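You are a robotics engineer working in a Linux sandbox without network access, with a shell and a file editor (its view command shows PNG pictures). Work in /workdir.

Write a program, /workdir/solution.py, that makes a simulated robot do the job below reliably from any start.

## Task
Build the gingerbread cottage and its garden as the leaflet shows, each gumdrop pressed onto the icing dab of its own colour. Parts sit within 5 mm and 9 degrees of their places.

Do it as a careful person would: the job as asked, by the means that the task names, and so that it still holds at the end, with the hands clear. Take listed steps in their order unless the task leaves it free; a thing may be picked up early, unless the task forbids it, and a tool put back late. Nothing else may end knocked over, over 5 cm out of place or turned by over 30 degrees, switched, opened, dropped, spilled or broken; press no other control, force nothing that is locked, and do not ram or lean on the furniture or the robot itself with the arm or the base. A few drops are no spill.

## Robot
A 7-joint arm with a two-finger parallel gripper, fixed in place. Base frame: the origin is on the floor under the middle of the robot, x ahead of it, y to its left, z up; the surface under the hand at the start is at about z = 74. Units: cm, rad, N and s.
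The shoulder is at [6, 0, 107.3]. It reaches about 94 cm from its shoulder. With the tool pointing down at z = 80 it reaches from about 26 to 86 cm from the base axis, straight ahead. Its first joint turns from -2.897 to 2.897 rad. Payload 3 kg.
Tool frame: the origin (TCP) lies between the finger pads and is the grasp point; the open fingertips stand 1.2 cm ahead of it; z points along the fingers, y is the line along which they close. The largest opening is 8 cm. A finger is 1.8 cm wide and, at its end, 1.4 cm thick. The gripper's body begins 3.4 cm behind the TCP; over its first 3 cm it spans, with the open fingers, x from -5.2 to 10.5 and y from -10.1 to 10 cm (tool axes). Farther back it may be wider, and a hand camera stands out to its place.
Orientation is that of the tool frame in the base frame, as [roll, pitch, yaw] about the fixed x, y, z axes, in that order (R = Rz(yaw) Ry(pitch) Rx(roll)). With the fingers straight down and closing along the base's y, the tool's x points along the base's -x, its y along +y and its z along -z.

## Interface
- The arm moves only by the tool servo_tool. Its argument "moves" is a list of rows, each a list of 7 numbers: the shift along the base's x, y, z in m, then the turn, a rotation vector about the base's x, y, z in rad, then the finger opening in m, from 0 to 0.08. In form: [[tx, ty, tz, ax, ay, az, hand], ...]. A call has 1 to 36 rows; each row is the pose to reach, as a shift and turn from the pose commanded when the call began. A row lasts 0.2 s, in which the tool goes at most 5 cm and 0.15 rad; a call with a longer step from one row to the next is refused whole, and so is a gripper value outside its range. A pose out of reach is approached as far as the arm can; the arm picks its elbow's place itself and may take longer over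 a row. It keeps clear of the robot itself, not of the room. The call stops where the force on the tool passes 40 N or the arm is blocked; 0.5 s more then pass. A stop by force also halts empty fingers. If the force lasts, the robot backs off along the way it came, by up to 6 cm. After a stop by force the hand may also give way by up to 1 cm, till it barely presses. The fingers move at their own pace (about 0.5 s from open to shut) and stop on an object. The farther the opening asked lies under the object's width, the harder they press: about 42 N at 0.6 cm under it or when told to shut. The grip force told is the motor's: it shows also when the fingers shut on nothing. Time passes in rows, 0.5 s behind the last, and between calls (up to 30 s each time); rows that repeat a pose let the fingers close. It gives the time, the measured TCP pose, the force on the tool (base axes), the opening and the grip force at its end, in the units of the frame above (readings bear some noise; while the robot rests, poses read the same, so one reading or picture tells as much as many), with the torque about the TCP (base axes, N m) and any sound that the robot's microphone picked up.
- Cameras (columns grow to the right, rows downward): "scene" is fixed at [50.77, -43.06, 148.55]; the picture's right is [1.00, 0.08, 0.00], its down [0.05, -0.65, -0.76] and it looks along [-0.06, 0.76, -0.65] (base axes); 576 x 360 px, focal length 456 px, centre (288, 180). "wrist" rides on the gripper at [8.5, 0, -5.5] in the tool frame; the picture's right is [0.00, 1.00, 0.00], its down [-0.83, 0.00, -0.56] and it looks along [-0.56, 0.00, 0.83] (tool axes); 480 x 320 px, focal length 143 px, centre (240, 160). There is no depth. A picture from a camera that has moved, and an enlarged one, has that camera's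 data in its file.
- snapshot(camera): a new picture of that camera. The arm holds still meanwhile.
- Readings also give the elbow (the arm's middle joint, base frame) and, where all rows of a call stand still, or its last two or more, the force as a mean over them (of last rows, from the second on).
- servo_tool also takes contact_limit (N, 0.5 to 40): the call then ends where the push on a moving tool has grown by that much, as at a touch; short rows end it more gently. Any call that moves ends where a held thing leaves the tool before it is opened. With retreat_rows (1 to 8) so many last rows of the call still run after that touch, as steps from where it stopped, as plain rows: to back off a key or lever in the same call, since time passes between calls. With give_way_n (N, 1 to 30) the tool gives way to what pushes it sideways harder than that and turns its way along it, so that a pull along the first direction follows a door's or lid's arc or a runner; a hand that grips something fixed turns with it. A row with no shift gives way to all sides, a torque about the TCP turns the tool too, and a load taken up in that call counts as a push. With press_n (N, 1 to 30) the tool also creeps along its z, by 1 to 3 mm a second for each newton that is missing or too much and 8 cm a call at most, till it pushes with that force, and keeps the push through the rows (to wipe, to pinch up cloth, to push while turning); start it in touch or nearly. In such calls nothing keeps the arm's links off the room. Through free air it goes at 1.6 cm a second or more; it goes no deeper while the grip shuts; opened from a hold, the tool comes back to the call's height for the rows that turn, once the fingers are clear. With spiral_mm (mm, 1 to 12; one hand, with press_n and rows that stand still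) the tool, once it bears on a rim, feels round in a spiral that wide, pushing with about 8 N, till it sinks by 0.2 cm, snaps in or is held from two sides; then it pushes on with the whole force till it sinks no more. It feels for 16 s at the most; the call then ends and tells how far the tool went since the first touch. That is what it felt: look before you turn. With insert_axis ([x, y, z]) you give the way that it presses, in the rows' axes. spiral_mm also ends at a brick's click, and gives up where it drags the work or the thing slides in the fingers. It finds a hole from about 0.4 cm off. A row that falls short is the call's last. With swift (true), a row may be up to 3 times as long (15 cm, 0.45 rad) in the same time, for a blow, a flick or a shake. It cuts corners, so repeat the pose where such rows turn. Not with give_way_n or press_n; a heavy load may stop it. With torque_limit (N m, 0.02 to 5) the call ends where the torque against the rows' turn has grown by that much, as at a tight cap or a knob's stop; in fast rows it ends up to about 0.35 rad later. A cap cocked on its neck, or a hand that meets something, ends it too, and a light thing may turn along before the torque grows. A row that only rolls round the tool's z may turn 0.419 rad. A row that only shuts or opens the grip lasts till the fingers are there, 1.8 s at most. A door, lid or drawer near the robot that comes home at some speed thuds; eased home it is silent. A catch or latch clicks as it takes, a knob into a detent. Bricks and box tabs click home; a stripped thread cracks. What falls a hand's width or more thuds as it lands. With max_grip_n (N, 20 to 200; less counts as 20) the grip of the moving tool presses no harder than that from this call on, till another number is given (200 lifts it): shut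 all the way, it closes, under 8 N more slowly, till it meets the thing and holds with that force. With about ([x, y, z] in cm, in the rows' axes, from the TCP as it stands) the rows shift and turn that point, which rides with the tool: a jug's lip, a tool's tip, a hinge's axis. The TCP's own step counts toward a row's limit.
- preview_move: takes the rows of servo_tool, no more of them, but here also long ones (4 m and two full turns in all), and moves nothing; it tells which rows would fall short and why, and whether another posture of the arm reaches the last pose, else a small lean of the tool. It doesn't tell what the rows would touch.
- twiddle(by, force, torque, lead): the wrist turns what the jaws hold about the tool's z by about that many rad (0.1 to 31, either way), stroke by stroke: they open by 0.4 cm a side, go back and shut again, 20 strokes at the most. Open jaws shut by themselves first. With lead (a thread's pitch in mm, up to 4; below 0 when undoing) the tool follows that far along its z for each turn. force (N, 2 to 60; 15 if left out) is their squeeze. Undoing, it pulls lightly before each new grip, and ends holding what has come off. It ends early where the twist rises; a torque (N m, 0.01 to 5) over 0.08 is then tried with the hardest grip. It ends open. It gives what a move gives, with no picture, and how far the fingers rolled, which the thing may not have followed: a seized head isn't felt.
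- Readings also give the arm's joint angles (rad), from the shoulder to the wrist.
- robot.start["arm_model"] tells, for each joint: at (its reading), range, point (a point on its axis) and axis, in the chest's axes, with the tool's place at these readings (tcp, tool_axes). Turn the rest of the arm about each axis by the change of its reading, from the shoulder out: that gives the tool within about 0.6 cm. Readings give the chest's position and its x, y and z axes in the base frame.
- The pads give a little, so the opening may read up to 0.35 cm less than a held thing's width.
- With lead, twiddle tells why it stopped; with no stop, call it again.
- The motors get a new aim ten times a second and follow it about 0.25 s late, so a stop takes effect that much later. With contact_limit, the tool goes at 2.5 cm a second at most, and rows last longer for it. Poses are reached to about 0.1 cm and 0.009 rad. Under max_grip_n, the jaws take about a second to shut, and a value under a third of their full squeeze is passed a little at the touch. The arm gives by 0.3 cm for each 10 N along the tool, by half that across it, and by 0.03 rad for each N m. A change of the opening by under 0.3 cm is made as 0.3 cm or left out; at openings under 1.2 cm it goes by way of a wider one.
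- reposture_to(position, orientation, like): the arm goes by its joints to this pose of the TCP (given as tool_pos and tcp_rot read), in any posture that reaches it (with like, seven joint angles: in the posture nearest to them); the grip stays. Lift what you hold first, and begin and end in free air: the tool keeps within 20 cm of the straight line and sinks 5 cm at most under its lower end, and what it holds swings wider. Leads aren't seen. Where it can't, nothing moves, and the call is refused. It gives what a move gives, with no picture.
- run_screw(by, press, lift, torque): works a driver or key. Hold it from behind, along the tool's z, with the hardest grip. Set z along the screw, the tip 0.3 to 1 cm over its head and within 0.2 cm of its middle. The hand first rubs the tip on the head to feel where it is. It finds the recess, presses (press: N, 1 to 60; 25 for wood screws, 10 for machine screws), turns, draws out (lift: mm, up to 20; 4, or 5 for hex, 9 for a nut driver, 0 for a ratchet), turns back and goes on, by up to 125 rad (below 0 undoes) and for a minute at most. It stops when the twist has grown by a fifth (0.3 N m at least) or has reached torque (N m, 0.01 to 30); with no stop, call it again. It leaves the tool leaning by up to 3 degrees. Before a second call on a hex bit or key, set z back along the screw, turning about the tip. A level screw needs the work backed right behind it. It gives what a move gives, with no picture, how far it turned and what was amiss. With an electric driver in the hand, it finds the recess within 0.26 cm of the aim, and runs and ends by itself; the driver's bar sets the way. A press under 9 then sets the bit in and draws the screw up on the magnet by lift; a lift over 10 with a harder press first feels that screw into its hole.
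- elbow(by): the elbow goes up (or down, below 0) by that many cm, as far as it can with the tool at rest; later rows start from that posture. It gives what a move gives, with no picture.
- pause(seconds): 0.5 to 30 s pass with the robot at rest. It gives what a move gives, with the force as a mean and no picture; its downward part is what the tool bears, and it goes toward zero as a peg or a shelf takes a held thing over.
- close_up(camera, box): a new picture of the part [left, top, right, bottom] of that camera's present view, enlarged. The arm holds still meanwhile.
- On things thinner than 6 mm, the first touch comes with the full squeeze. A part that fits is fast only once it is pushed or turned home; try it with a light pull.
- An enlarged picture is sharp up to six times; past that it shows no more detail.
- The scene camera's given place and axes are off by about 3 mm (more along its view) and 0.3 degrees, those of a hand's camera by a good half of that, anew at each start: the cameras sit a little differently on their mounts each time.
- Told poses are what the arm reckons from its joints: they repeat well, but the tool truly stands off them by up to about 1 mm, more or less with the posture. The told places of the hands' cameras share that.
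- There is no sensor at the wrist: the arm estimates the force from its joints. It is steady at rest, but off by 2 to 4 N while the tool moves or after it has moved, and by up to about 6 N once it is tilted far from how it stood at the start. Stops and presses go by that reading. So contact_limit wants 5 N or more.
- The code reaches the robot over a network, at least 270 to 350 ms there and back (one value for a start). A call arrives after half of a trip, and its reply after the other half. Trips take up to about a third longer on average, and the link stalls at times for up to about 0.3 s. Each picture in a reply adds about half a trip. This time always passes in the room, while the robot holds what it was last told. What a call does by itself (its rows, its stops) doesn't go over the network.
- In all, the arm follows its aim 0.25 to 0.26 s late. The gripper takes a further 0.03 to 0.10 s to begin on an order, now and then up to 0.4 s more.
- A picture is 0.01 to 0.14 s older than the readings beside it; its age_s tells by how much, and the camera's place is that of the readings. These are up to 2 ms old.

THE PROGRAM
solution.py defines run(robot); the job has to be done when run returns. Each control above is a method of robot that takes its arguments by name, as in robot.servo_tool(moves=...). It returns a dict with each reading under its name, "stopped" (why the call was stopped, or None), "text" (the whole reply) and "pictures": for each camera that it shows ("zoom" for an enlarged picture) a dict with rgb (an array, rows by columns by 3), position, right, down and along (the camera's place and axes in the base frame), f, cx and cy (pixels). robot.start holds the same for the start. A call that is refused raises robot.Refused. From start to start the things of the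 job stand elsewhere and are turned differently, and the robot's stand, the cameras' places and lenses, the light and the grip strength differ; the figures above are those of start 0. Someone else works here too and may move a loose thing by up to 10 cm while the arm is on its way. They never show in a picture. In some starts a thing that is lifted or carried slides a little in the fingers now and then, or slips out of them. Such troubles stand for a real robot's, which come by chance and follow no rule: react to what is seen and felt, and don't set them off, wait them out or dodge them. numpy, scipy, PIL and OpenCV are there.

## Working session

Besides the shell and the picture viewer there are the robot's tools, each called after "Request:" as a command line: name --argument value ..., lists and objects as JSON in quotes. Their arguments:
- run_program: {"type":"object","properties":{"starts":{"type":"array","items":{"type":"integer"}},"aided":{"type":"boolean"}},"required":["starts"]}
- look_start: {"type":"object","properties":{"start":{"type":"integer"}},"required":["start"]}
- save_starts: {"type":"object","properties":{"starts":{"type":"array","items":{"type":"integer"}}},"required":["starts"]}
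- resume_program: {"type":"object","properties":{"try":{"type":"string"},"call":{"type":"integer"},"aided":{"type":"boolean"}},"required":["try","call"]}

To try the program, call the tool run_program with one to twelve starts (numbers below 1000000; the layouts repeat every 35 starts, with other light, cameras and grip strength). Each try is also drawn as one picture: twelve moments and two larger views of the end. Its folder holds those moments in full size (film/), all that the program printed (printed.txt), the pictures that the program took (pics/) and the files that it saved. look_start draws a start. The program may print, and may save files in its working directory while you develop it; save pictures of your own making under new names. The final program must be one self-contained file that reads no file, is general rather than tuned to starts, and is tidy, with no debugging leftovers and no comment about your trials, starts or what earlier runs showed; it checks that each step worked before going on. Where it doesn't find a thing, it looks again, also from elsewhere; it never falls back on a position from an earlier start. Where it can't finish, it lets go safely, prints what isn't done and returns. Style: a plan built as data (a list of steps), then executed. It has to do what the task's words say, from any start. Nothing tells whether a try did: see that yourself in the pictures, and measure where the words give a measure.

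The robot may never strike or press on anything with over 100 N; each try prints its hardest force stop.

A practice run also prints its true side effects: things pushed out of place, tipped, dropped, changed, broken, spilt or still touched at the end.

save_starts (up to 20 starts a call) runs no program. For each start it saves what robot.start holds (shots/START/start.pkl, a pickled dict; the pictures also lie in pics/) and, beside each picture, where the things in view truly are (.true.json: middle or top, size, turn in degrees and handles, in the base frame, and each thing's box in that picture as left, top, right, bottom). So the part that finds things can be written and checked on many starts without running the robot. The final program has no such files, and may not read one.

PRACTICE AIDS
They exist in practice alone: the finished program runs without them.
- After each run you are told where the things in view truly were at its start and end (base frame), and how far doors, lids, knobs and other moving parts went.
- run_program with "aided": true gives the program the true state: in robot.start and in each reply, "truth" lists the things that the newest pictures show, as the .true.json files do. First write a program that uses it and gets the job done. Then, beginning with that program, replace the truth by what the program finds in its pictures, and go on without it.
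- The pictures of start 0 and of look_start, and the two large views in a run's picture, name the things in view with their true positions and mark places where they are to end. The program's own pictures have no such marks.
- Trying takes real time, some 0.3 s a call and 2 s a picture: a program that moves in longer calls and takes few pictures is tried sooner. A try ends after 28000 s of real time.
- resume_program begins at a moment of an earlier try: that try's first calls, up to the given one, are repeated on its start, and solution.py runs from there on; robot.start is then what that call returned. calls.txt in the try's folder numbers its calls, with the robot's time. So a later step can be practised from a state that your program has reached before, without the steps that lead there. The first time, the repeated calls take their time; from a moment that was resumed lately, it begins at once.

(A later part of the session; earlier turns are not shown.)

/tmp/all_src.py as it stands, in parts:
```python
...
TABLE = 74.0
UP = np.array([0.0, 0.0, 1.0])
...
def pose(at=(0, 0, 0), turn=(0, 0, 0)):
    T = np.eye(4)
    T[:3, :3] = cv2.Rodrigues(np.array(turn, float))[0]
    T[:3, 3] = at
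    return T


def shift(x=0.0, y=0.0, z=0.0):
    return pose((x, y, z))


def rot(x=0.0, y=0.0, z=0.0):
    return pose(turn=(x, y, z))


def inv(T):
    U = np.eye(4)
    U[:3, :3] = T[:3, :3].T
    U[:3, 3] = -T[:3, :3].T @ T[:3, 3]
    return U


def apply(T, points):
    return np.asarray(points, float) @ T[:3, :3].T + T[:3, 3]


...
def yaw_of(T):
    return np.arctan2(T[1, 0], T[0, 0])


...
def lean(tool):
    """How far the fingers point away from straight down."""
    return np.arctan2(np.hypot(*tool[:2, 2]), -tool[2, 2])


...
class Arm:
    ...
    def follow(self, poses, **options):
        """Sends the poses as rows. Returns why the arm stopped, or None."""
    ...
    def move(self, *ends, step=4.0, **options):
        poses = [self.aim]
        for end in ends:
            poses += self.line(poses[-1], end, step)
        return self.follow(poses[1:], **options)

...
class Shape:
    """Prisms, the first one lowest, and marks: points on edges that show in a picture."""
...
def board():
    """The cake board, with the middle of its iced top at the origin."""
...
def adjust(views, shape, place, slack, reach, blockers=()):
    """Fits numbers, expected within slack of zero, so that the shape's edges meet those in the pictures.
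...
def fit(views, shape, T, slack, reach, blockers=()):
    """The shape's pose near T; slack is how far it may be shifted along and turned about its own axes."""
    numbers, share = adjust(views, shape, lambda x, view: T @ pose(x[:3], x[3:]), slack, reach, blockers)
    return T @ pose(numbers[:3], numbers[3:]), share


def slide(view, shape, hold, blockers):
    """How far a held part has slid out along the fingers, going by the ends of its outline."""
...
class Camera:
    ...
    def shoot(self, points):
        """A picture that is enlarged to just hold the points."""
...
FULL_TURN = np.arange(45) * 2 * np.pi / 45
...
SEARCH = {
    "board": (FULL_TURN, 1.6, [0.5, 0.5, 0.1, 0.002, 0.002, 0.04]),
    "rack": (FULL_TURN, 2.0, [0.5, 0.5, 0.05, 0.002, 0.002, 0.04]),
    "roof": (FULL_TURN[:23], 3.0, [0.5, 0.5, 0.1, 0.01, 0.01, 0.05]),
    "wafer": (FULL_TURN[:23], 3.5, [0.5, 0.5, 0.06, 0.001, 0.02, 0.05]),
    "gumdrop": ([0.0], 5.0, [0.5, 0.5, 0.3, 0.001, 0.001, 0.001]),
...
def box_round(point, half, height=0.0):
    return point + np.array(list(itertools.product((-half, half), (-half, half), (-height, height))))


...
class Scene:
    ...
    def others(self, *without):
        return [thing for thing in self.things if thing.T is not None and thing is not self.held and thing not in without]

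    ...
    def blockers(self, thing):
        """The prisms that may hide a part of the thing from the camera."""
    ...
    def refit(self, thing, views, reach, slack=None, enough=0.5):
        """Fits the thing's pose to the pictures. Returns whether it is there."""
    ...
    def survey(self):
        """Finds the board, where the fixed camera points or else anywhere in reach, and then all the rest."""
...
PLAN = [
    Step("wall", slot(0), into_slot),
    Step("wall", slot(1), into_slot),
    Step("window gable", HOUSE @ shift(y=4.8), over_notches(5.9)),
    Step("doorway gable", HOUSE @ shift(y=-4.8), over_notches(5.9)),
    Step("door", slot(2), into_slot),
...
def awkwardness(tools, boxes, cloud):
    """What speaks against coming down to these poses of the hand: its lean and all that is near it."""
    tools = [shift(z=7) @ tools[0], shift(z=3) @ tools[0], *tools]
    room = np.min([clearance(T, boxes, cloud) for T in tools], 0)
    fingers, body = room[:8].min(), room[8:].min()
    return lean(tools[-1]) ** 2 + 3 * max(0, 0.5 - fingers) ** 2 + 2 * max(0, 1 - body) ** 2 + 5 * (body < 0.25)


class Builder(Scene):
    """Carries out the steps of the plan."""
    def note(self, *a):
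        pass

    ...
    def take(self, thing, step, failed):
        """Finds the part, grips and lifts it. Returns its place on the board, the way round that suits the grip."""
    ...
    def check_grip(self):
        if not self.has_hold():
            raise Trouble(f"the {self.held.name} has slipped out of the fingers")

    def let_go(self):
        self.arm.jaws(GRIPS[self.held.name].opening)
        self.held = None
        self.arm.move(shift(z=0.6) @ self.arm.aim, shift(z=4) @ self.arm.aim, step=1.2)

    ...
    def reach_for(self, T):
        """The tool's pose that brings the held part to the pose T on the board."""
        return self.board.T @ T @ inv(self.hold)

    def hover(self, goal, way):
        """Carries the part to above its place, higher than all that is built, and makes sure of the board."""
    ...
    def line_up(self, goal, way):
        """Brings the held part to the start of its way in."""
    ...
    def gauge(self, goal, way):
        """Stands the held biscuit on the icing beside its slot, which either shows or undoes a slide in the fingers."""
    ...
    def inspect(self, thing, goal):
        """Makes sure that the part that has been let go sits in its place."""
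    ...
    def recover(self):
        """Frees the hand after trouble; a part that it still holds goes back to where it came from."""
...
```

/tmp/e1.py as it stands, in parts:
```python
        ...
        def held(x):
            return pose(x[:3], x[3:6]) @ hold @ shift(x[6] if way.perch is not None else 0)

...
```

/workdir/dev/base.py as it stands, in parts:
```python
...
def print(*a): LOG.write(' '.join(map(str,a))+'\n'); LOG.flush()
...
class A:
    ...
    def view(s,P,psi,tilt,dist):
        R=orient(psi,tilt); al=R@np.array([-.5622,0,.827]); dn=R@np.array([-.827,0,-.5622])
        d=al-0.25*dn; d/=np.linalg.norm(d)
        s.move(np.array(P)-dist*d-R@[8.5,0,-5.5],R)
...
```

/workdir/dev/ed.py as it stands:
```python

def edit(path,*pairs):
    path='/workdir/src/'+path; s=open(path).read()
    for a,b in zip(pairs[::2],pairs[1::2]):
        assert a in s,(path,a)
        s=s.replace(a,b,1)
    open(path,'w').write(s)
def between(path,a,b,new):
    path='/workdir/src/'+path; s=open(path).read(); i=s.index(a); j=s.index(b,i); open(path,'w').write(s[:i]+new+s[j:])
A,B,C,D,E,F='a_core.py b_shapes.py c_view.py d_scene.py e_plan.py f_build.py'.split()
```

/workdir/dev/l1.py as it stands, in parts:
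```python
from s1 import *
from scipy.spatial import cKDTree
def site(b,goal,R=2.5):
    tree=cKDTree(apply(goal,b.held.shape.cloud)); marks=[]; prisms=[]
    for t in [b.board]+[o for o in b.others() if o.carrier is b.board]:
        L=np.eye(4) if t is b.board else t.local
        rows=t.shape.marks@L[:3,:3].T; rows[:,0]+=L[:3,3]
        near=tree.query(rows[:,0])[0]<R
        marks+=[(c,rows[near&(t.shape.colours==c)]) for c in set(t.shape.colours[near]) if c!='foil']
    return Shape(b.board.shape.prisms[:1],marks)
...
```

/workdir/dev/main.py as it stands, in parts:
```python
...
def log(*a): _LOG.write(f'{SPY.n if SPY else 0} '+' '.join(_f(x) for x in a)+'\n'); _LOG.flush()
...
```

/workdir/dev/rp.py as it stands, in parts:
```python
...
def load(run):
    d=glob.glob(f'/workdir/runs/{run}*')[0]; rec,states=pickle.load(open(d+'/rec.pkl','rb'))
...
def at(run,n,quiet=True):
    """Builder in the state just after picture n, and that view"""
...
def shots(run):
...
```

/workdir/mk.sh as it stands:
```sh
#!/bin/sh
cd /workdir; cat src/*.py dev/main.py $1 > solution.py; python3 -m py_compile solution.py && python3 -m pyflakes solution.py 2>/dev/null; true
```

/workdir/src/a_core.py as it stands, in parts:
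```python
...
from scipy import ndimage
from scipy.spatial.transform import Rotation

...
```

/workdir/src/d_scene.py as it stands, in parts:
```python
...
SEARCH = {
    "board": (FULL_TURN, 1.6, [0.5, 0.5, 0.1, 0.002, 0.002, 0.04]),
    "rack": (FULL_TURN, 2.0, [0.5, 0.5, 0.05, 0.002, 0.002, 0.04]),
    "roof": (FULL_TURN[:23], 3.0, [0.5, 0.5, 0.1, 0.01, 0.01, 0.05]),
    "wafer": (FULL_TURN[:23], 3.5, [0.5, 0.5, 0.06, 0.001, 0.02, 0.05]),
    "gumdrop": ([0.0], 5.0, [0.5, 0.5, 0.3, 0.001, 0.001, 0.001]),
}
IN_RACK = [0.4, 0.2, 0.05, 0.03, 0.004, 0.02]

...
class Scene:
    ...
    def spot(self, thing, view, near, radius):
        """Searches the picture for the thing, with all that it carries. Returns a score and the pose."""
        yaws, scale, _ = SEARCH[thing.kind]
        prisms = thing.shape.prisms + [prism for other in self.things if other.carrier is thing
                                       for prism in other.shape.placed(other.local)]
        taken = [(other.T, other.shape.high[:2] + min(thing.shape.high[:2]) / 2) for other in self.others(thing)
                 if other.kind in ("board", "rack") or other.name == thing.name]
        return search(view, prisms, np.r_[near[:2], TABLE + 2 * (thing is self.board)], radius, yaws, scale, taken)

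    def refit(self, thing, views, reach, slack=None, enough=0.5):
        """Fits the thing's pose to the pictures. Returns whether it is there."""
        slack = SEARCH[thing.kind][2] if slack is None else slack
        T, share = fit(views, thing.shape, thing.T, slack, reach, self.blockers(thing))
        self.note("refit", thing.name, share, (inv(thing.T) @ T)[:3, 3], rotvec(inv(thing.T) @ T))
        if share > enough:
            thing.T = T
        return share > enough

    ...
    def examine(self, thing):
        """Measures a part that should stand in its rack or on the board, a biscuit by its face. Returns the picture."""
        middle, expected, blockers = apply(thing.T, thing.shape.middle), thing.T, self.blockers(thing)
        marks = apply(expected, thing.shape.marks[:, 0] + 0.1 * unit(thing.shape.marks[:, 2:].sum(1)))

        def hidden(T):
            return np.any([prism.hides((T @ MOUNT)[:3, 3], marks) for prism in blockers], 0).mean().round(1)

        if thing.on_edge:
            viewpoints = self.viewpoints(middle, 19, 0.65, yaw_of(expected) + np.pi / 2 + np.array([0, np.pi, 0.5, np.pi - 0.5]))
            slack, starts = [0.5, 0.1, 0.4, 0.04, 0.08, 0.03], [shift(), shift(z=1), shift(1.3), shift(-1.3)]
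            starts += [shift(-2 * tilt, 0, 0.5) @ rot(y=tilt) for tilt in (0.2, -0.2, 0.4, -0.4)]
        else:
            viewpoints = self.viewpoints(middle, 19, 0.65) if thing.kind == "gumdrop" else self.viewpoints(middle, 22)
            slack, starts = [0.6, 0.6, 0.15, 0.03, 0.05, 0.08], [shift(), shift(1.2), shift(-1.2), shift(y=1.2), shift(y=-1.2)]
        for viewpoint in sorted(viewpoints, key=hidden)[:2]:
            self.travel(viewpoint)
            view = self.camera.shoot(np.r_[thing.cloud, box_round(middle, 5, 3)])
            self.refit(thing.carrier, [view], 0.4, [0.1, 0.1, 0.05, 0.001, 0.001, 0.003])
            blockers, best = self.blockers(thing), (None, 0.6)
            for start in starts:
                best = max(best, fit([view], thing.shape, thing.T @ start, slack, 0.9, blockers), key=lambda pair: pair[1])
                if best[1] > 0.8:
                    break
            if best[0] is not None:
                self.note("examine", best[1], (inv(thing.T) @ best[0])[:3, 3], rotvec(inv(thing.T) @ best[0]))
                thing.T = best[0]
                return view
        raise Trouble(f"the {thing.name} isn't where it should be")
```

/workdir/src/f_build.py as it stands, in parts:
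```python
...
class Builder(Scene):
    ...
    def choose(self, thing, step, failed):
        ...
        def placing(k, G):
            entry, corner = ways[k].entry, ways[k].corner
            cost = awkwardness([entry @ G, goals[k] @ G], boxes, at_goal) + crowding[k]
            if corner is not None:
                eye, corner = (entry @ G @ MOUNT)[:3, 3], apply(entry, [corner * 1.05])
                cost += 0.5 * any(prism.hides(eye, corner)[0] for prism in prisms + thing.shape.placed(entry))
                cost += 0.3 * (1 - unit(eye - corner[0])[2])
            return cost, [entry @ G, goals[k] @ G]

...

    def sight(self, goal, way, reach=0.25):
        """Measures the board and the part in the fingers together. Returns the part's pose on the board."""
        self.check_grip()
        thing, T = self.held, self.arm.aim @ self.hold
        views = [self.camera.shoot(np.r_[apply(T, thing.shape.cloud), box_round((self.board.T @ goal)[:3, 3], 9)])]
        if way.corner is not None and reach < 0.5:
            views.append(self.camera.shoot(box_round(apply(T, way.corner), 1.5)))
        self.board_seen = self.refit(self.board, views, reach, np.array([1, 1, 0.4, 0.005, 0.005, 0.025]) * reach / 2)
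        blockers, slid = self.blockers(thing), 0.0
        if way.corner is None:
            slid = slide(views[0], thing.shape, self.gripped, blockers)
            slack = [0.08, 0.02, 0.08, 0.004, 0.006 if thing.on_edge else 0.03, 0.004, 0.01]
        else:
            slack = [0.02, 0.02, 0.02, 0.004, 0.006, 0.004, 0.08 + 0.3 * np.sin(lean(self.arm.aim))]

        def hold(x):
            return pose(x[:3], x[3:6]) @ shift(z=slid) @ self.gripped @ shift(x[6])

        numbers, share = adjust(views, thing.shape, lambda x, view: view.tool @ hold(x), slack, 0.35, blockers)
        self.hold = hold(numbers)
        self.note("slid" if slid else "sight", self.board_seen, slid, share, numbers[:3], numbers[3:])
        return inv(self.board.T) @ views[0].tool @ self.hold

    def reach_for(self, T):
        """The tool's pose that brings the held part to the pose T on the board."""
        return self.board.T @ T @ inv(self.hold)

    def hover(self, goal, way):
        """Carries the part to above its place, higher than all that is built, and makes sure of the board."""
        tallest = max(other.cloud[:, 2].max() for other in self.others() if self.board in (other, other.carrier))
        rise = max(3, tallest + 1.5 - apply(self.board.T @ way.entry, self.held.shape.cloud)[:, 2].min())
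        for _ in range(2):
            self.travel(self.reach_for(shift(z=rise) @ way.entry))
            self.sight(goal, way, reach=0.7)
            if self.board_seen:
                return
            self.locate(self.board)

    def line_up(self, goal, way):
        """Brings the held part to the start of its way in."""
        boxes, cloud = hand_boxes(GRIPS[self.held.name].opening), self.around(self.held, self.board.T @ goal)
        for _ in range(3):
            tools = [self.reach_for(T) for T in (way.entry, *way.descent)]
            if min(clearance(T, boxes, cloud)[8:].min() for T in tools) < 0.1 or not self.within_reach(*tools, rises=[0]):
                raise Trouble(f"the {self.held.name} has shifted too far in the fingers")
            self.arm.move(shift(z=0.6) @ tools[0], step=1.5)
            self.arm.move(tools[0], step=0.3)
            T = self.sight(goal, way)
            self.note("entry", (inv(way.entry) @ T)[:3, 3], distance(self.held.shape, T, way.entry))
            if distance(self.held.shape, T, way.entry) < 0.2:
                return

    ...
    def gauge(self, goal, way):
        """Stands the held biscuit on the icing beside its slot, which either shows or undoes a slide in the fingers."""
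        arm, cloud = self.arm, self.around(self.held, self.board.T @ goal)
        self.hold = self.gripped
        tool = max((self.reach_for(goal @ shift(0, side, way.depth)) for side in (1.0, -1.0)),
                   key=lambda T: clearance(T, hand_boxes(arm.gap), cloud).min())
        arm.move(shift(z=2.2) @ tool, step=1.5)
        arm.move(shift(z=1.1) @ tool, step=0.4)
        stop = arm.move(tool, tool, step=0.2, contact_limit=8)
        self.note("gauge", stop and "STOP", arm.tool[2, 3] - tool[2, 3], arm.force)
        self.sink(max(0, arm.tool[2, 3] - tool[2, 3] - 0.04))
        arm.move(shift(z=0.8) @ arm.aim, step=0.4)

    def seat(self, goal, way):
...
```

View /workdir/start0/pics/000_scene.png

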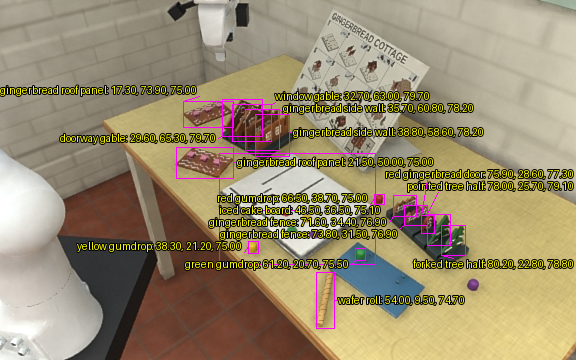

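```bash
cd /workdir; cat dev/x_bend2.py; cat dev/x_miss.py; cat dev/res.sh; cat dev/lib.py | head -60; ls runs | tail -30; python3 dev/sum.py 042
```

```text
def _run(robot):
    b=Builder(robot); b.survey(); arm=b.arm
    for k,z in ((8,8.1),(10,3.2),(11,4.1),(4,4.6),(0,6.45),(1,7.15)):
        step=PLAN[k]; GRIPS[step.part]=by_faces([0],[z])
        thing=next(t for t in b.things if t.name==step.part and not t.placed)
        try:
            goal=b.take(thing,step,[]); way=step.way(thing.shape,goal); b.hover(goal,way); b.seat(goal,way)
        except Trouble as t:
            print(step.part,t); b.recover(); continue
        D=(b.board.T@goal)[:3,1]; p0=arm.tool[:3,3].copy(); f0=arm.force.copy(); last=None; arm.heard=''; o=f'{step.part} {z}: '
        for n in range(28):
            T=shift(*D*.035)@arm.aim; arm.follow([T,T])
            s=f'{(arm.tool[:3,3]-p0)@D:.2f}'
            if s!=last or 'crash' in arm.heard: o+=f'{s} F{(arm.force-f0)@D:.1f} g{arm.gap} {arm.reply["finger_force"]} | '
            last=s
            if 'crash' in arm.heard: o+='CRASH'; break
        else:
            arm.move(shift(*-D*.035*28)@arm.aim,step=.2)
        print(o)
        b.let_go(); thing.placed=True; thing.carrier,thing.local=b.board,goal

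NUDGES=(0.17,0,0,0.05,-0.05)
PLAN[:]=[PLAN[k] for k in (0,1,2,3,4,8,10,11)]
_seat=Builder.seat
def _seat2(self,goal,step):
    global NUDGES
    NUDGES=(0,0,.05,-.05) if step.way is not into_slot else ((.17 if SPY.n%2 else -.17),0,0,.05,-.05)
    return _seat(self,goal,step)
Builder.seat=_seat2
for r in runs/$1*; do grep RES $r/log.txt | grep -v BLOCK| sed -E 's/>[^>! ]*>[^>! ]* \|//g; s/0\.([0-9])/.\1/g; s/RES//' ; echo; done
import glob,sys
sys.path.insert(0,'/workdir/dev')
_src=''.join(open(f).read() for f in sorted(glob.glob('/workdir/src/*.py')))
open('/tmp/all_src.py','w').write(_src)
exec(compile(_src,'/tmp/all_src.py','exec'))
from ds import *
np.set_printoptions(precision=3,suppress=True,linewidth=170)
MOUNT0=np.eye(4); MOUNT0[:3,:3]=Rotation.from_matrix(np.array([[0,1,0],[-.827,0,-.5622],[-.5622,0,.827]]).T).as_matrix(); MOUNT0[:3,3]=[8.5,0,-5.5]
STARTS=[38,48,60,63,67,49]
WHITE={38:[212,203,188],48:[195,189,184],60:[181,186,187],63:[215,212,204],67:[198,206,205],49:[200,197,191]}
def V(d,s,amend=np.eye(4)): return View(d['pic'],np.array(WHITE[s],float),amend,d['gap'])
def overlay(v,items,k=2):
    im=cv2.resize(np.clip(v.rgb*200,0,255).astype(np.uint8),None,fx=k,fy=k,interpolation=cv2.INTER_CUBIC)
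    for shape,T,*bl in items:
        sg=trace(v,shape,T,.1,bl[0] if bl else ())
        if not sg: continue
        g,w=misfit(v,sg,T,.03); uv=(v.project(apply(T,sg['points']))+.5)*k-.5
        for p,gg,ww,o in zip(uv,g,w,sg['outline']):
            cv2.circle(im,(int(round(p[0]*4)),int(round(p[1]*4))),4,((0,255,0) if o else (0,255,255)) if abs(gg)<3.5 and ww>.01 else (255,0,255) if o else (0,0,255),-1,shift=2)
    return im
def tpose(t,name=None):
    z=t['foot_top_z'][0] if 'board' not in t['name'] else 76
    return shift(*t['centre'][:2],z)@rot(z=np.radians(t['yaw']+90*('wafer' in t['name'])))
NAMES={'gingerbread side wall':'wall','window gable':'window gable','doorway gable':'doorway gable','gingerbread fence':'fence','red gingerbread door':'door','pointed tree half':'pointed tree','forked tree half':'forked tree','gingerbread roof panel':'roof','wafer roll':'wafer','iced cake board':'board'}
def nm(t): return NAMES.get(t['name'],t['name'])
033_start106
034_start106
035_start106
036_start106
037_start111
037_start112
037_start113
038_start111
038_start112
038_start113
038_start114
039_start111
039_start112
039_start113
039_start114
040_start111
040_start112
040_start113
040_start114
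041_start112
041_start113
041_start114
042_start115
042_start116
042_start117
042_start118
042_start119
042_start120
042_start121
042_start122
042_start115: |20 wal es |47 wal es |74 win es |94 doo es |115 doo es |145 roo es |165 roo es |184 waf es |203 for g0.12es |228 poi es |248 fen g0.14ees |278 fen ees |308 red eS! |335 yel eS.19! |363 gre es! |390 pur es! END 419
042_start116: |18 wal es |45 wal es |71 win es |92 doo es |113 doo ees |143 roo es |162 roo es |182 waf <188 wafer has been moved>es |210 for es |237 poi es |259 fen es |284 fen es |310 red es.21! |336 yel es! |362 gre es! |390 pur es! END 418
042_start117: |17 wal es |43 wal es |69 win ees |92 doo es |112 doo es |137 roo es |157 roo es |176 waf <183 fingers met something beside wafer><191 fingers met something beside wafer><199 fingers met something beside wafer><207 fingers met something beside wafer><215 fingers met something beside wafer><223 fingers met something beside wafer> END 225
   PRINTED: Stopped because the fingers met something beside the wafer. Not done: wafer, forked tree, pointed tree, fence, fence, red gumdrop, yellow gumdrop, green gumdrop, purple gumdrop.
042_start118: |18 wal es |44 wal es |69 win es |90 doo es |112 doo es |137 roo es |156 roo es |178 waf es |198 for es |223 poi es |243 fen g0.20ees |272 fen g0.18<288 fence has shifted too far in fingers>g0.28es |320 red es!<351 STOP  the force on the tool passed it> |352 yel es! |380 gre <386 green gumdrop has been moved>es! |417 pur eS.15! END 446
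042_start119: |18 wal es |43 wal es |68 win eeeS.79<92 window gable doesn't go into its place>eS.87<118 window gable doesn't go into its place><135  heard: crash><137 fingers missed window gable><142 window gable isn't where it should be><147 window gable isn't where it should be><152 window gable isn't where it should be> END 154
   PRINTED: Stopped because the window gable isn't where it should be. Not done: window gable, doorway gable, door, roof, roof, wafer, forked tree, pointed tree, fence, fence, red gumdrop, yellow gumdrop, green gumdrop, purple gumdrop.
042_start120: |17 wal es |43 wal g0.11es |68 win es |88 doo es |109 doo es |137 roo es |156 roo es |176 waf ~0.1es |195 for g0.11es |220 poi es |240 fen g0.15es |266 fen g0.13ees |295 red es! |322 yel es.43(0.29 r0.01)! |349 gre es! |376 pur ~0.2~0.3es! END 404
042_start121: |17 wal es |42 wal es |67 win es |89 doo es |111 doo es |139 roo es |158 roo <164 roof has been moved>es |185 waf es.16(0.23 r0.01) |206 for g0.16eeS.31<233 forked tree doesn't go into its place>Gg0.22es.36<266 forked tree doesn't go into its place>e<297 STOP  the force on the tool passed it>S.24<298 forked tree doesn't go into its place>es<330 forked tree doesn't go into its place>e<361  heard: crash>S.27<362 forked tree doesn't go into its place><374 forked tree isn't where it should be> END 376
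   PRINTED: Stopped because the forked tree isn't where it should be. Not done: forked tree, pointed tree, fence, fence, red gumdrop, yellow gumdrop, green gumdrop, purple gumdrop.
042_start122: |17 wal g0.46es |43 wal es |68 win es |88 doo es |108 doo es |134 roo es |154 roo es |173 waf es(0.41 r0.01)<193 wafer doesn't sit in its place>es |218 for Gg0.54es.44<240 forked tree doesn't go into its place>g0.12eS.57<269 forked tree doesn't go into its place>es |301 poi es |321 fen <337 fence has shifted too far in fingers><360 fence has shifted too far in fingers><383 fence has shifted too far in fingers><400 STOP  the held thing left the tool; t><400 fence has slipped out of fingers>g0.13<421 fence has shifted too far in fingers>g0.10<444 fence has shifted too far in fingers> END 450
   PRINTED: Stopped because the fence has shifted too far in the fingers. Not done: fence, fence, red gumdrop, yellow gumdrop, green gumdrop, purple gumdrop.
```

```bash
cd /workdir; awk '$1>=206 && $1<=300' runs/042_start121/log.txt | grep -v "spot\|SOUND" | cut -c1-170 | head -60; cd dev; python3 v1.py 042_start121 216-233
```

```text
206 refit board 0.986 [-0.055 0.022 0.034] [-0.0 0.0 0.008]
206 examine 0.99 [0.129 -0.053 0.181] [0.0 -0.008 0.005]
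206 inspect 0.226 0.009
206 === STEP forked tree clock 446.8
208 refit small rack 0.929 [-0.005 -0.006 0.023] [-0.0 0.0 0.021]
208 choose forked tree 0.526 [-0.0 0.0 7.9] -0.0 -1.0
212 refit forked tree 0.944 [0.021 -0.023 -0.023] [-0.007 -0.001 -0.012]
215 gripped 0.6 5.2
219 refit board 0.986 [-0.009 -0.08 0.05] [-0.0 0.0 0.002]
219 sight True 0.0 0.942 [-0.001 -0.007 0.003] [0.0 -0.002 -0.0 0.058]
222 gauge None 0.157 [-0.8 -1.7 2.6]
227 refit board 1.0 [-0.047 -0.022 0.049] [-0.0 0.0 0.002]
227 sight True 0.0 0.892 [-0.003 -0.007 -0.006] [0.002 0.001 0.0 0.159]
227 entry [0.234 -0.05 -0.019] 0.244
231 refit board 0.98 [-0.01 -0.012 0.005] [-0.0 0.0 0.001]
231 sight True 0.0 0.903 [-0.003 -0.008 -0.006] [0.002 0.001 0.0 0.175]
231 entry [-0.021 0.027 0.008] 0.048
232 STOP stopped in row 13: the force on the tool changed by as much as was asked; the commanded pose now lie [0.7, -0.7, -0.4]
232 stage STOP 0.309 1.2 [-0.275 -0.048 -0.273]
233 trouble the forked tree doesn't go into its place
241 refit small rack 0.929 [-0.101 0.094 0.013] [-0.0 0.0 -0.016]
243 refit small rack 0.987 [-0.066 0.048 0.017] [-0.0 -0.0 0.0]
245 refit small rack 0.953 [0.029 -0.096 -0.009] [0.0 0.0 -0.001]
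245 examine 0.769 [0.132 -0.003 0.112] [0.023 0.002 0.016]
245 choose forked tree 1.526 [-0.0 0.0 7.9] -0.0 -1.0
249 refit forked tree 0.902 [-0.001 0.14 -0.012] [0.004 -0.001 0.006]
252 gripped 0.6 5.1
256 refit board 0.979 [0.043 0.04 -0.057] [0.0 0.0 -0.003]
256 sight True 0.0 0.923 [0.0 -0.012 0.002] [-0.001 -0.001 -0.001 -0.023]
259 STOP stopped in row 7: the force on the tool changed by as much as was asked; the commanded pose now lies [-0.5, -2.2, -0.5]
259 gauge STOP 0.223 [-0.5 -2.2 -0.5]
264 refit board 0.99 [-0.029 -0.043 0.054] [-0.0 0.0 0.002]
264 sight True 0.0 0.897 [-0.002 -0.009 -0.002] [0.001 0.001 0.001 0.101]
264 entry [0.058 0.063 -0.023] 0.092
265 stage None 0.359 7.3 [-0.121 -0.033 -0.14]
266 trouble the forked tree doesn't go into its place
274 refit small rack 0.935 [0.013 0.07 0.024] [-0.0 0.0 0.019]
277 refit small rack 0.987 [-0.046 -0.017 0.005] [-0.0 -0.0 0.001]
277 examine 0.689 [-0.077 -0.008 -0.274] [-0.02 0.009 0.013]
277 choose forked tree 2.528 [-0.0 0.0 7.9] -0.0 -1.0
281 refit forked tree 0.911 [0.116 -0.035 0.008] [0.006 0.0 0.004]
284 gripped 0.6 5.2
288 refit board 0.973 [0.027 0.055 -0.033] [-0.0 0.0 -0.002]
288 sight True 0.0 0.962 [-0.001 -0.013 -0.009] [0.002 0.002 -0.001 0.065]
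291 gauge None -0.013 [0.4 0.1 -1.6]
296 refit board 0.98 [-0.04 -0.049 0.064] [-0.0 0.0 0.002]
296 sight True 0.0 0.885 [-0.001 -0.008 -0.003] [0.001 0.001 -0.002 0.052]
296 entry [0.141 -0.019 -0.062] 0.158
297 STOP stopped in row 13: the force on the tool passed its limit at 40 N (the readings are from after the s [-0.8, -0.2, -1.4]
297 stage STOP 0.237 -2.5 [-0.173 -0.028 -0.237]
298 trouble the forked tree doesn't go into its place
```

View /workdir/pics/m.png

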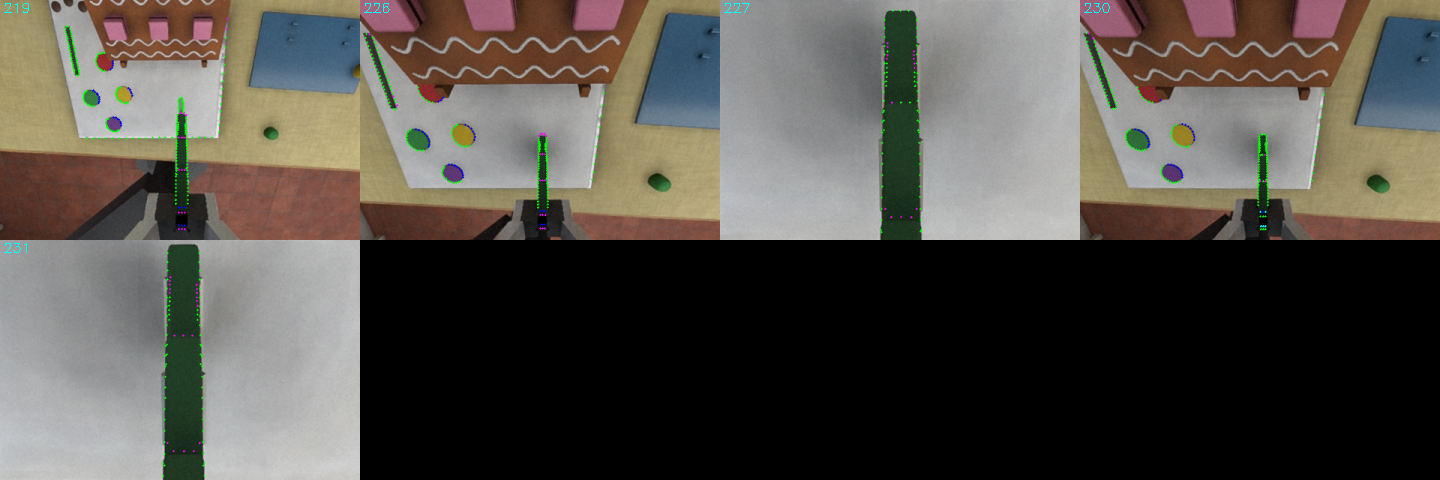

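```bash
cd /workdir/dev; cat s1.py | head -30; cat > z1.py <<'E'
from rp import *
import re
for run in sorted(os.path.basename(r) for k in sys.argv[1:] for r in glob.glob(f'/workdir/runs/{k}*')):
    S=sorted(shots(run)); L={}
    for l in open(f'/workdir/runs/{run}/log.txt'):
        w=l.split()
        if len(w)>2 and w[0].isdigit(): L.setdefault(int(w[0]),[]).append(w[1] if w[1]!='refit' else 'refit'+w[2])
    out={}
    for n in S:
        if 'refitboard' not in L.get(n,[]) or n<10: continue
        kind='examine' if 'examine' in L[n] else 'entry' if 'entry' in L[n] else 'hover' if 'sight' in L[n] else None
        if not kind: continue
        m=n-1 if kind=='entry' and n-1 in S else n
        b,v=at(run,m); nx=[k for k in S if k>n]
        if not nx: continue
        T=at(run,nx[0])[0].board.T.copy(); used=T[2,3]-76; T[2,3]=76
        F,share=fit([v],b.board.shape,T,[.3,.3,.3,1e-4,1e-4,.005],.4,b.blockers(b.board))
        out.setdefault(kind,[]).append((F[2,3]-76,used))
    print(run)
    for k,a in out.items(): print('  ',k,' '.join(f'{x*100:.0f}' for x,_ in a),'  used',' '.join(f'{x*100:.0f}' for _,x in a) if k=='entry' else '')
E
python3 z1.py 042_start115 042_start118 042_start120 042_start121 042_start122
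```

```text
from rp import *
def episodes(run):
    d,rec,st=load(run); S=shots(run); cur=[]
    for n in sorted(S):
        things,held,hold,white,amend,aim,gap=S[n]
        if held is None:
            if cur: yield cur
            cur=[]; continue
        name=things[held][0]; p=rec[n][2]['pictures']['zoom']
        T=shift(*p['position']); T[:3,:3]=Rotation.from_matrix(np.array([p[k] for k in('right','down','along')]).T).as_matrix(); tool=T@inv(MOUNT)
        L=[t for t in rec[n][2].get('truth',[]) if nm(t)==name and np.linalg.norm(np.array(t['centre'])-tool[:3,3])<8]
        if L: cur.append((n,name,tool,hold,min(L,key=lambda t:np.linalg.norm(np.array(t['centre'])-tool[:3,3]))))
    if cur: yield cur
if __name__=='__main__':
  for run in sorted(os.path.basename(r) for k in sys.argv[1:] for r in glob.glob(f'/workdir/runs/{k}*')):
    o=''
    for ep in episodes(run):
        name=ep[0][1]; sh=SHAPES[name]; nominal=ep[0][3]; last=np.zeros(2); s=''
        for n,_,tool,hold,t in ep:
            P=tool@nominal; dz=t['centre'][2]-apply(P,sh.middle)[2]; dt=t['tilt']-np.degrees(np.arccos(min(1,P[2,2])))
            dx=(np.array(t['centre'])-apply(P,sh.middle))@tool[:3,0]
            if abs(dz-last[0])>.17 or (abs(dt-last[1])>2.2 and 'wafer' not in name and 'gum' not in name): s+=f' {n}({ep.index([e for e in ep if e[0]==n][0])}):z{dz:.2f},x{dx:.2f},t{dt:.0f}'; last=np.array([dz,dt])
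        if s: o+=f' [{name[:6]}{s}]'
    print(run,o)
042_start115
   hover 0 -2 -4 -8 0 -9 -23 -1 -8 -4 -18 -10 -13 -18 -14 9   used 
   entry 3 -1 1 -6 5 -1 -9 -14 -9 -3 -2 0 1 2 7 -5 -6 -8   used 5 -1 -1 -7 4 -4 -8 -6 -8 -4 -4 1 -1 2 -6 -10 -9 -1
   examine 0 6 -1 3 -9 6 -1 -8 2 -1 -2 -5 -3 -4 10   used 
042_start118
   hover 5 -0 5 4 -1 9 7 8 2 -5 -32 -16 -16 -9 -13 -7 0   used 
   entry 9 6 2 5 7 10 7 10 7 -4 -4 -3 5 7 2 -0 -4   used 9 5 4 5 5 10 7 8 7 -4 -18 -8 -7 -4 -4 -4 -7
   examine -10 6 2 -4 -1 6 -2 8 -16 -10 -0 8 -3 -16 -2   used 
042_start120
   hover -1 -7 -11 -11 -2 -1 -8 -9 -4 -4 -17 -8 -11 -30 -9   used 
   entry -1 -5 -9 -8 12 1 -3 -9 -1 -2 2 -3 -3 5 -5 -5 -8   used 3 -5 -9 -10 7 1 -7 -9 -2 -4 -11 -5 -3 -4 -16 -9 -8
   examine -10 -2 -5 -6 -16 0 -11 -9 -14 -13 -6 7 -6 -37 -8   used 
042_start121
   hover -4 -5 -7 -4 4 6 2 -18 -8 -9 -6 -7 -6   used 
   entry -8 -4 -6 -5 11 0 -2 -17 -3 -3 -3 1 -4 -3   used 1 -3 -6 -5 5 2 2 -16 -3 -3 -3 0 -4 -3
   examine -5 0 -12 -6 0 3 2 -7   used 
042_start122
   hover 1 -2 -11 -4 3 13 1 0 3 2 2 2 -15 3 5 2 -1   used 
   entry 3 2 -9 -7 8 6 2 -6 -5 2 7 5 -15   used 7 2 -3 -1 7 8 3 -2 -0 2 6 5 -12
   examine 15 5 10 8 18 6 -15 -8 -12 -9 -15 6   used 
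```

```bash
cd /workdir/dev; cat > z2.py <<'E'
from rp import *
name=sys.argv[1]; slack=eval(sys.argv[2])
for run in sorted(os.path.basename(r) for k in sys.argv[3:] for r in glob.glob(f'/workdir/runs/{k}*')):
    try: S=sorted(shots(run))
    except Exception: continue
    d,rec,st=load(run); ov=None; o=''; done=0
    for l in open(f'/workdir/runs/{run}/log.txt'):
        w=l.split()
        if len(w)<3 or name not in l: continue
        if w[1]=='spot': ov=int(w[0]); continue
        n=int(w[0]) if w[0].isdigit() else 0
        if w[1]=='refit' and ov and n>ov and done<2:
            b,v=at(run,n); _,v0=at(run,ov); ov=None; done+=1
            th=min([t for t in b.things if name in t.name and t.T is not None],key=lambda t:np.linalg.norm((t.T-v.tool)[:3,3]))
            tr=[t for t in rec[n][2].get('truth',[]) if name in t['name']]
            if not tr: continue
            tr=min(tr,key=lambda t:np.linalg.norm(np.array(t['centre'])-v.tool[:3,3])); B=b.blockers(th)
            o+=f' z{tr["foot_top_z"][0]-74:.1f} t{tr["tilt"]}:'
            for sl in (SEARCH[th.kind][2],slack):
                T,s1=fit([v],th.shape,th.T,sl,.6,B); T,s2=fit([v0,v],th.shape,T,sl,.4,B)
                e=apply(inv(T),tr['centre'])-th.shape.middle; o+=f' [{e[0]:.2f} {e[1]:.2f} {e[2]:.2f} s{s2:.1f} t{np.degrees(np.arccos(min(1,T[2,2]))):.1f}]'
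    if o: print(run[4:],o)
E
python3 z2.py wafer "[0.5,0.5,0.3,0.001,0.03,0.05]" 031 037 038 040 042
```

```text
start105  z0.0 t0: [-0.12 0.09 -0.05 s0.9 t0.2] [-0.09 0.09 0.02 s0.9 t0.5]
start106  z0.0 t0: [-0.22 -0.08 -0.05 s0.8 t1.7] [-0.21 -0.08 -0.08 s0.8 t1.3] z-0.1 t12: [0.42 0.07 -0.01 s0.8 t1.1] [0.51 0.10 0.17 s0.8 t0.2]
start107  z0.0 t0: [0.02 -0.09 0.02 s0.9 t0.2] [0.02 -0.09 0.02 s0.9 t0.2]
start108  z0.0 t0: [-0.17 -0.09 -0.08 s1.0 t0.0] [-0.18 -0.09 -0.11 s1.0 t0.2]
start109  z0.0 t0: [0.13 0.11 -0.09 s0.9 t0.0] [0.15 0.11 -0.06 s0.9 t0.1]
start110  z0.0 t0: [-0.14 0.10 -0.09 s0.9 t0.1] [-0.15 0.10 -0.11 s0.9 t0.0]
start115  z0.0 t0: [-0.05 0.07 -0.02 s0.9 t0.4] [-0.06 0.07 -0.03 s0.9 t0.3]
start116  z-0.1 t105: [-3.94 -3.67 -0.01 s0.4 t0.0] [-3.93 -3.67 -0.06 s0.4 t0.0] z-0.1 t105: [-0.11 -0.06 -0.04 s0.8 t0.6] [-0.15 -0.06 -0.12 s0.8 t0.2]
start117  z0.5 t0: [0.12 0.01 0.42 s1.0 t0.1] [-0.02 0.00 -0.10 s1.0 t0.4] z0.4 t9: [0.15 -0.00 0.42 s1.0 t0.0] [0.02 -0.01 -0.05 s1.0 t0.6]
start118  z0.0 t3: [-0.10 -0.06 0.25 s0.8 t1.7] [-0.12 -0.06 0.02 s0.8 t3.1]
start120  z0.0 t0: [-0.07 0.09 -0.02 s0.9 t0.1] [-0.07 0.09 -0.02 s0.9 t0.1]
start121  z0.4 t9: [0.13 0.11 0.38 s0.9 t1.0] [0.05 0.10 -0.04 s0.9 t0.3]
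start122  z0.0 t0: [0.20 -0.13 0.02 s0.9 t0.4] [0.21 -0.13 0.06 s0.9 t0.2]
```

```bash
cd /workdir/dev; sed -e 's/e=apply(inv(T),tr\[.centre.\])-th.shape.middle;/e=(np.array(tr["centre"])-apply(T,th.shape.middle))@v.tool[:3,:3];/' -e 's/for sl in (SEARCH\[th.kind\]\[2\],slack)/for sl in (slack,)/' -e 's/^            o+=f. z{tr/            o+=" "+str(tr["size"])+f" az{np.degrees(wrap(yaw_of(v.tool)-b.arm.azimuth(v.tool[:3,3]))):.0f}"; o+=f'"'"' z{tr/' z2.py > z3.py; python3 z3.py wafer "[0.5,0.5,0.3,0.001,0.03,0.05]" 031 042;  python3 z3.py roof "[0.5,0.5,0.2,0.01,0.01,0.05]" 042
```

```text
start105  [1.4, 12.0, 1.4] az70 z0.0 t0: [-0.09 -0.09 -0.02 s0.9 t0.5]
start106  [1.4, 12.0, 1.4] az-77 z0.0 t0: [-0.23 0.08 0.00 s0.8 t1.3] [1.4, 12.0, 1.4] az104 z-0.1 t12: [0.51 -0.06 -0.19 s0.8 t0.2]
start107  [1.4, 12.0, 1.4] az180 z0.0 t0: [0.01 0.09 -0.03 s0.9 t0.2]
start108  [1.4, 12.0, 1.4] az2 z0.0 t0: [-0.18 0.09 0.11 s1.0 t0.2]
start109  [1.4, 12.0, 1.4] az76 z0.0 t0: [0.15 -0.11 0.06 s0.9 t0.1]
start110  [1.4, 12.0, 1.4] az-8 z0.0 t0: [-0.15 -0.10 0.11 s0.9 t0.0]
start115  [1.4, 12.0, 1.4] az144 z0.0 t0: [-0.06 -0.07 0.03 s0.9 t0.3]
start116  [1.4, 12.0, 1.4] az-51 z-0.1 t105: [-3.94 3.66 0.07 s0.4 t0.0] [1.4, 12.0, 1.4] az131 z-0.1 t105: [-0.15 0.06 0.12 s0.8 t0.2]
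start117  [1.4, 12.0, 1.4] az-132 z0.5 t0: [-0.02 -0.00 0.10 s1.0 t0.4] [1.4, 12.0, 1.4] az-132 z0.4 t9: [0.02 0.01 0.05 s1.0 t0.6]
start118  [1.4, 12.0, 1.4] az-69 z0.0 t3: [-0.12 0.06 -0.03 s0.8 t3.1]
start120  [1.4, 12.0, 1.4] az-141 z0.0 t0: [-0.07 -0.09 0.02 s0.9 t0.1]
start121  [1.4, 12.0, 1.4] az126 z0.4 t9: [0.06 -0.10 0.02 s0.9 t0.3]
start122  [1.4, 12.0, 1.4] az3 z0.0 t0: [0.21 0.13 -0.06 s0.9 t0.2]
start115  [8.3, 12.8, 2.0] az31 z0.0 t0: [-0.06 0.02 0.02 s1.0 t0.1] [8.3, 12.8, 2.0] az107 z0.0 t0: [0.06 -0.05 -0.01 s1.0 t0.3]
start116  [8.3, 12.8, 2.0] az170 z0.0 t0: [-0.02 -0.18 0.04 s1.0 t0.0] [8.3, 12.8, 2.0] az-122 z0.0 t0: [0.15 -0.00 0.14 s1.0 t0.3]
start117  [8.3, 12.8, 2.0] az-45 z0.0 t0: [-0.02 0.03 0.07 s0.9 t0.4] [8.3, 12.8, 2.0] az144 z0.0 t0: [0.00 -0.01 0.01 s1.0 t0.2]
start118  [8.3, 12.8, 2.0] az-150 z0.0 t0: [-0.07 0.01 0.07 s0.9 t0.2] [8.3, 12.8, 2.0] az173 z0.0 t0: [0.03 0.03 -0.04 s0.9 t0.4]
start120  [8.3, 12.8, 2.0] az137 z0.0 t0: [0.05 0.06 -0.13 s0.9 t0.3] [8.3, 12.8, 2.0] az-12 z0.0 t0: [-0.13 0.08 -0.05 s1.0 t0.4]
start121  [8.3, 12.8, 2.0] az-101 z0.0 t0: [-0.10 0.04 -0.03 s1.0 t0.1] [8.3, 12.8, 2.0] az-49 z0.0 t0: [8.06 -1.73 -2.86 s0.5 t1.0]
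start122  [8.3, 12.8, 2.0] az165 z0.0 t0: [0.14 -0.01 0.10 s1.0 t0.4] [8.3, 12.8, 2.0] az2 z0.0 t0: [-0.02 -0.03 0.07 s1.0 t0.2]
```

```bash
cd /workdir; cp -r src /tmp/src_042; cd dev; cat > e_tmp.py <<'E'
from ed import *
edit(A,"from scipy.spatial.transform import Rotation","from scipy.spatial import cKDTree\nfrom scipy.spatial.transform import Rotation")
edit(D,'"wafer": (FULL_TURN[:23], 3.5, [0.5, 0.5, 0.06, 0.001, 0.02, 0.05])','"wafer": (FULL_TURN[:23], 3.5, [0.5, 0.5, 0.3, 0.001, 0.03, 0.05])',
 '"roof": (FULL_TURN[:23], 3.0, [0.5, 0.5, 0.1, 0.01, 0.01, 0.05])','"roof": (FULL_TURN[:23], 3.0, [0.5, 0.5, 0.2, 0.02, 0.02, 0.05])',
 '"board": (FULL_TURN, 1.6, [0.5, 0.5, 0.1, 0.002, 0.002, 0.04])','"board": (FULL_TURN, 1.6, [0.5, 0.5, 0.02, 0.001, 0.001, 0.04])',
 '"rack": (FULL_TURN, 2.0, [0.5, 0.5, 0.05, 0.002, 0.002, 0.04])','"rack": (FULL_TURN, 2.0, [0.5, 0.5, 0.02, 0.001, 0.001, 0.04])',
 'IN_RACK = [0.4, 0.2, 0.05, 0.03, 0.004, 0.02]','LEVELS = {"board": TABLE + 2, "rack": TABLE}\nIN_RACK = [0.4, 0.2, 0.03, 0.03, 0.004, 0.02]',
 'np.r_[near[:2], TABLE + 2 * (thing is self.board)]','np.r_[near[:2], LEVELS.get(thing.kind, TABLE)]',
 """        T, share = fit(views, thing.shape, thing.T, slack, reach, self.blockers(thing))
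""","""        T = shift(*thing.T[:2, 3], LEVELS[thing.kind]) @ rot(z=yaw_of(thing.T)) if thing.kind in LEVELS else thing.T
        T, share = fit(views, thing.shape, T, slack, reach, self.blockers(thing))
""",
 "[0.1, 0.1, 0.05, 0.001, 0.001, 0.003]","[0.1, 0.1, 0.02, 0.001, 0.001, 0.003]")
between(F,"    def sight(","    def reach_for(",'''    def site(self, goal):
        """The edges, of the board and of what stands on it, that lie next to the held part's place."""
        place, marks = cKDTree(apply(goal, self.held.shape.cloud)), []
        for thing in self.others():
            if self.board in (thing, thing.carrier):
                T, colours = inv(self.board.T) @ thing.T, thing.shape.colours
                rows = thing.shape.marks @ T[:3, :3].T
                rows[:, 0] += T[:3, 3]
                near = place.query(rows[:, 0])[0] < 2.5
                marks += [(colour, rows[near & (colours == colour)]) for colour in sorted(set(colours[near]) - {"foil"})]
        return Shape(self.board.shape.prisms[:1], marks)

    def sight(self, goal, way, afresh=False):
        """Measures the board and the part in the fingers together. Returns whether the board is where it was thought to be.

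        A biscuit has to meet narrow openings, so for it the edges round those have the last word.
        """
        self.check_grip()
        thing, board, seen = self.held, self.board, True
        cloud, centre = apply(self.arm.aim @ self.hold, thing.shape.cloud), (board.T @ goal)[:3, 3]
        views = [self.camera.shoot(np.r_[cloud, box_round(centre, 9 if afresh or not thing.on_edge else 3)])]
        if way.corner is not None and not afresh:
            views.append(self.camera.shoot(box_round(apply(board.T @ goal, way.corner + UP), 2)))
        if afresh or not thing.on_edge:
            seen = self.refit(board, views, 0.7 if afresh else 0.25, [0.3, 0.3, 0.03, 0.001, 0.001, 0.008])
        if seen and thing.on_edge:
            at = shift(*goal[:3, 3])
            numbers, share = adjust(views, self.site(goal), lambda x, _: board.T @ at @ pose(x[:3], x[3] * UP) @ inv(at),
                                    [0.1, 0.1, 0.02, 0.002], 0.35, self.blockers(board))
            self.note("site", share, numbers)
            if share > 0.5:
                board.T = board.T @ at @ pose(numbers[:3], numbers[3] * UP) @ inv(at)
        blockers, slid = self.blockers(thing), 0.0
        if way.corner is None:
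            slid = slide(views[0], thing.shape, self.gripped, blockers)
            slack = [0.08, 0.02, 0.08, 0.004, 0.006 if thing.on_edge else 0.03, 0.004, 0.01]
        else:
            slack = [0.02, 0.02, 0.02, 0.004, 0.006, 0.004, 0.05 + 0.3 * np.sin(lean(self.arm.aim))]

        def hold(x):
            return pose(x[:3], x[3:6]) @ shift(z=slid) @ self.gripped @ shift(x[6])

        numbers, share = adjust(views, thing.shape, lambda x, view: view.tool @ hold(x), slack, 0.35, blockers)
        self.hold = hold(numbers)
        self.note("slid" if slid else "sight", seen, slid, share, numbers[:3], numbers[3:])
        return seen

''')
edit(F,"""            self.sight(goal, way, reach=0.7)
            if self.board_seen:
""","""            if self.sight(goal, way, afresh=True):
""",
"""            T = self.sight(goal, way)
""","""            self.sight(goal, way)
            T = inv(self.board.T) @ self.arm.aim @ self.hold
""",
"""        arm.move(shift(z=0.8) @ arm.aim, step=0.4)
""","""        arm.move(shift(z=0.5) @ arm.aim, step=0.25)
        self.sight(goal, way)
""",
"cost = awkwardness([entry @ G, goals[k] @ G], boxes, at_goal) + crowding[k]","tools = [T @ G for T in (entry, *ways[k].descent[:2], goals[k])]\n            cost = awkwardness(tools, boxes, at_goal) + crowding[k]",
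"return cost, [entry @ G, goals[k] @ G]","return cost, tools")
E
python3 e_tmp.py
cat > x_push.py <<'E'

def _run(robot):
    b=Builder(robot); b.survey(); arm=b.arm
    for k in (8,10,4,0):
        step=PLAN[k]
        thing=next(t for t in b.things if t.name==step.part and not t.placed)
        try:
            goal=b.take(thing,step,[]); way=step.way(thing.shape,goal); b.hover(goal,way); b.gauge(goal,way); b.line_up(goal,way)
        except Trouble as t:
            print(step.part,t); b.recover(); continue
        T0=b.reach_for(way.descent[0]); T1=b.reach_for(way.descent[1]); arm.move(T0,T0,T1,T1,step=.3)
        D=(b.board.T@goal)[:3,0]; p0=arm.tool[:3,3].copy(); f0=arm.force.copy(); arm.heard=''; o=f'{step.part}: '
        for n in range(1,8):
            T=shift(*D*.08*n)@T1; arm.follow([T,T,T])
            o+=f'{.08*n:.2f}:{(arm.tool[:3,3]-p0)@D:.2f} F{(arm.force-f0)@D:.1f} | '
            if 'crash' in arm.heard: o+='CRASH'; break
        else:
            arm.move(*[shift(*D*.4)@b.reach_for(T) for T in way.descent[2:3]*2],*[b.reach_for(T) for T in way.descent[3:]*2],step=.2)
            o+=f' end {np.round((inv(b.reach_for(way.descent[3]))@arm.tool)[:3,3],2)} {arm.heard[-30:]}'
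        b.let_go(); B0=b.board.T.copy()
        try: b.inspect(thing,goal); o+=f' ok {np.round((inv(B0)@b.board.T)[:3,3],2)}'
        except Trouble as t: o+=str(t)
        print(o); thing.placed=True; thing.carrier,thing.local=b.board,goal
E
cd ..; ./mk.sh dev/x_push.py
```

```text
(no output)
```

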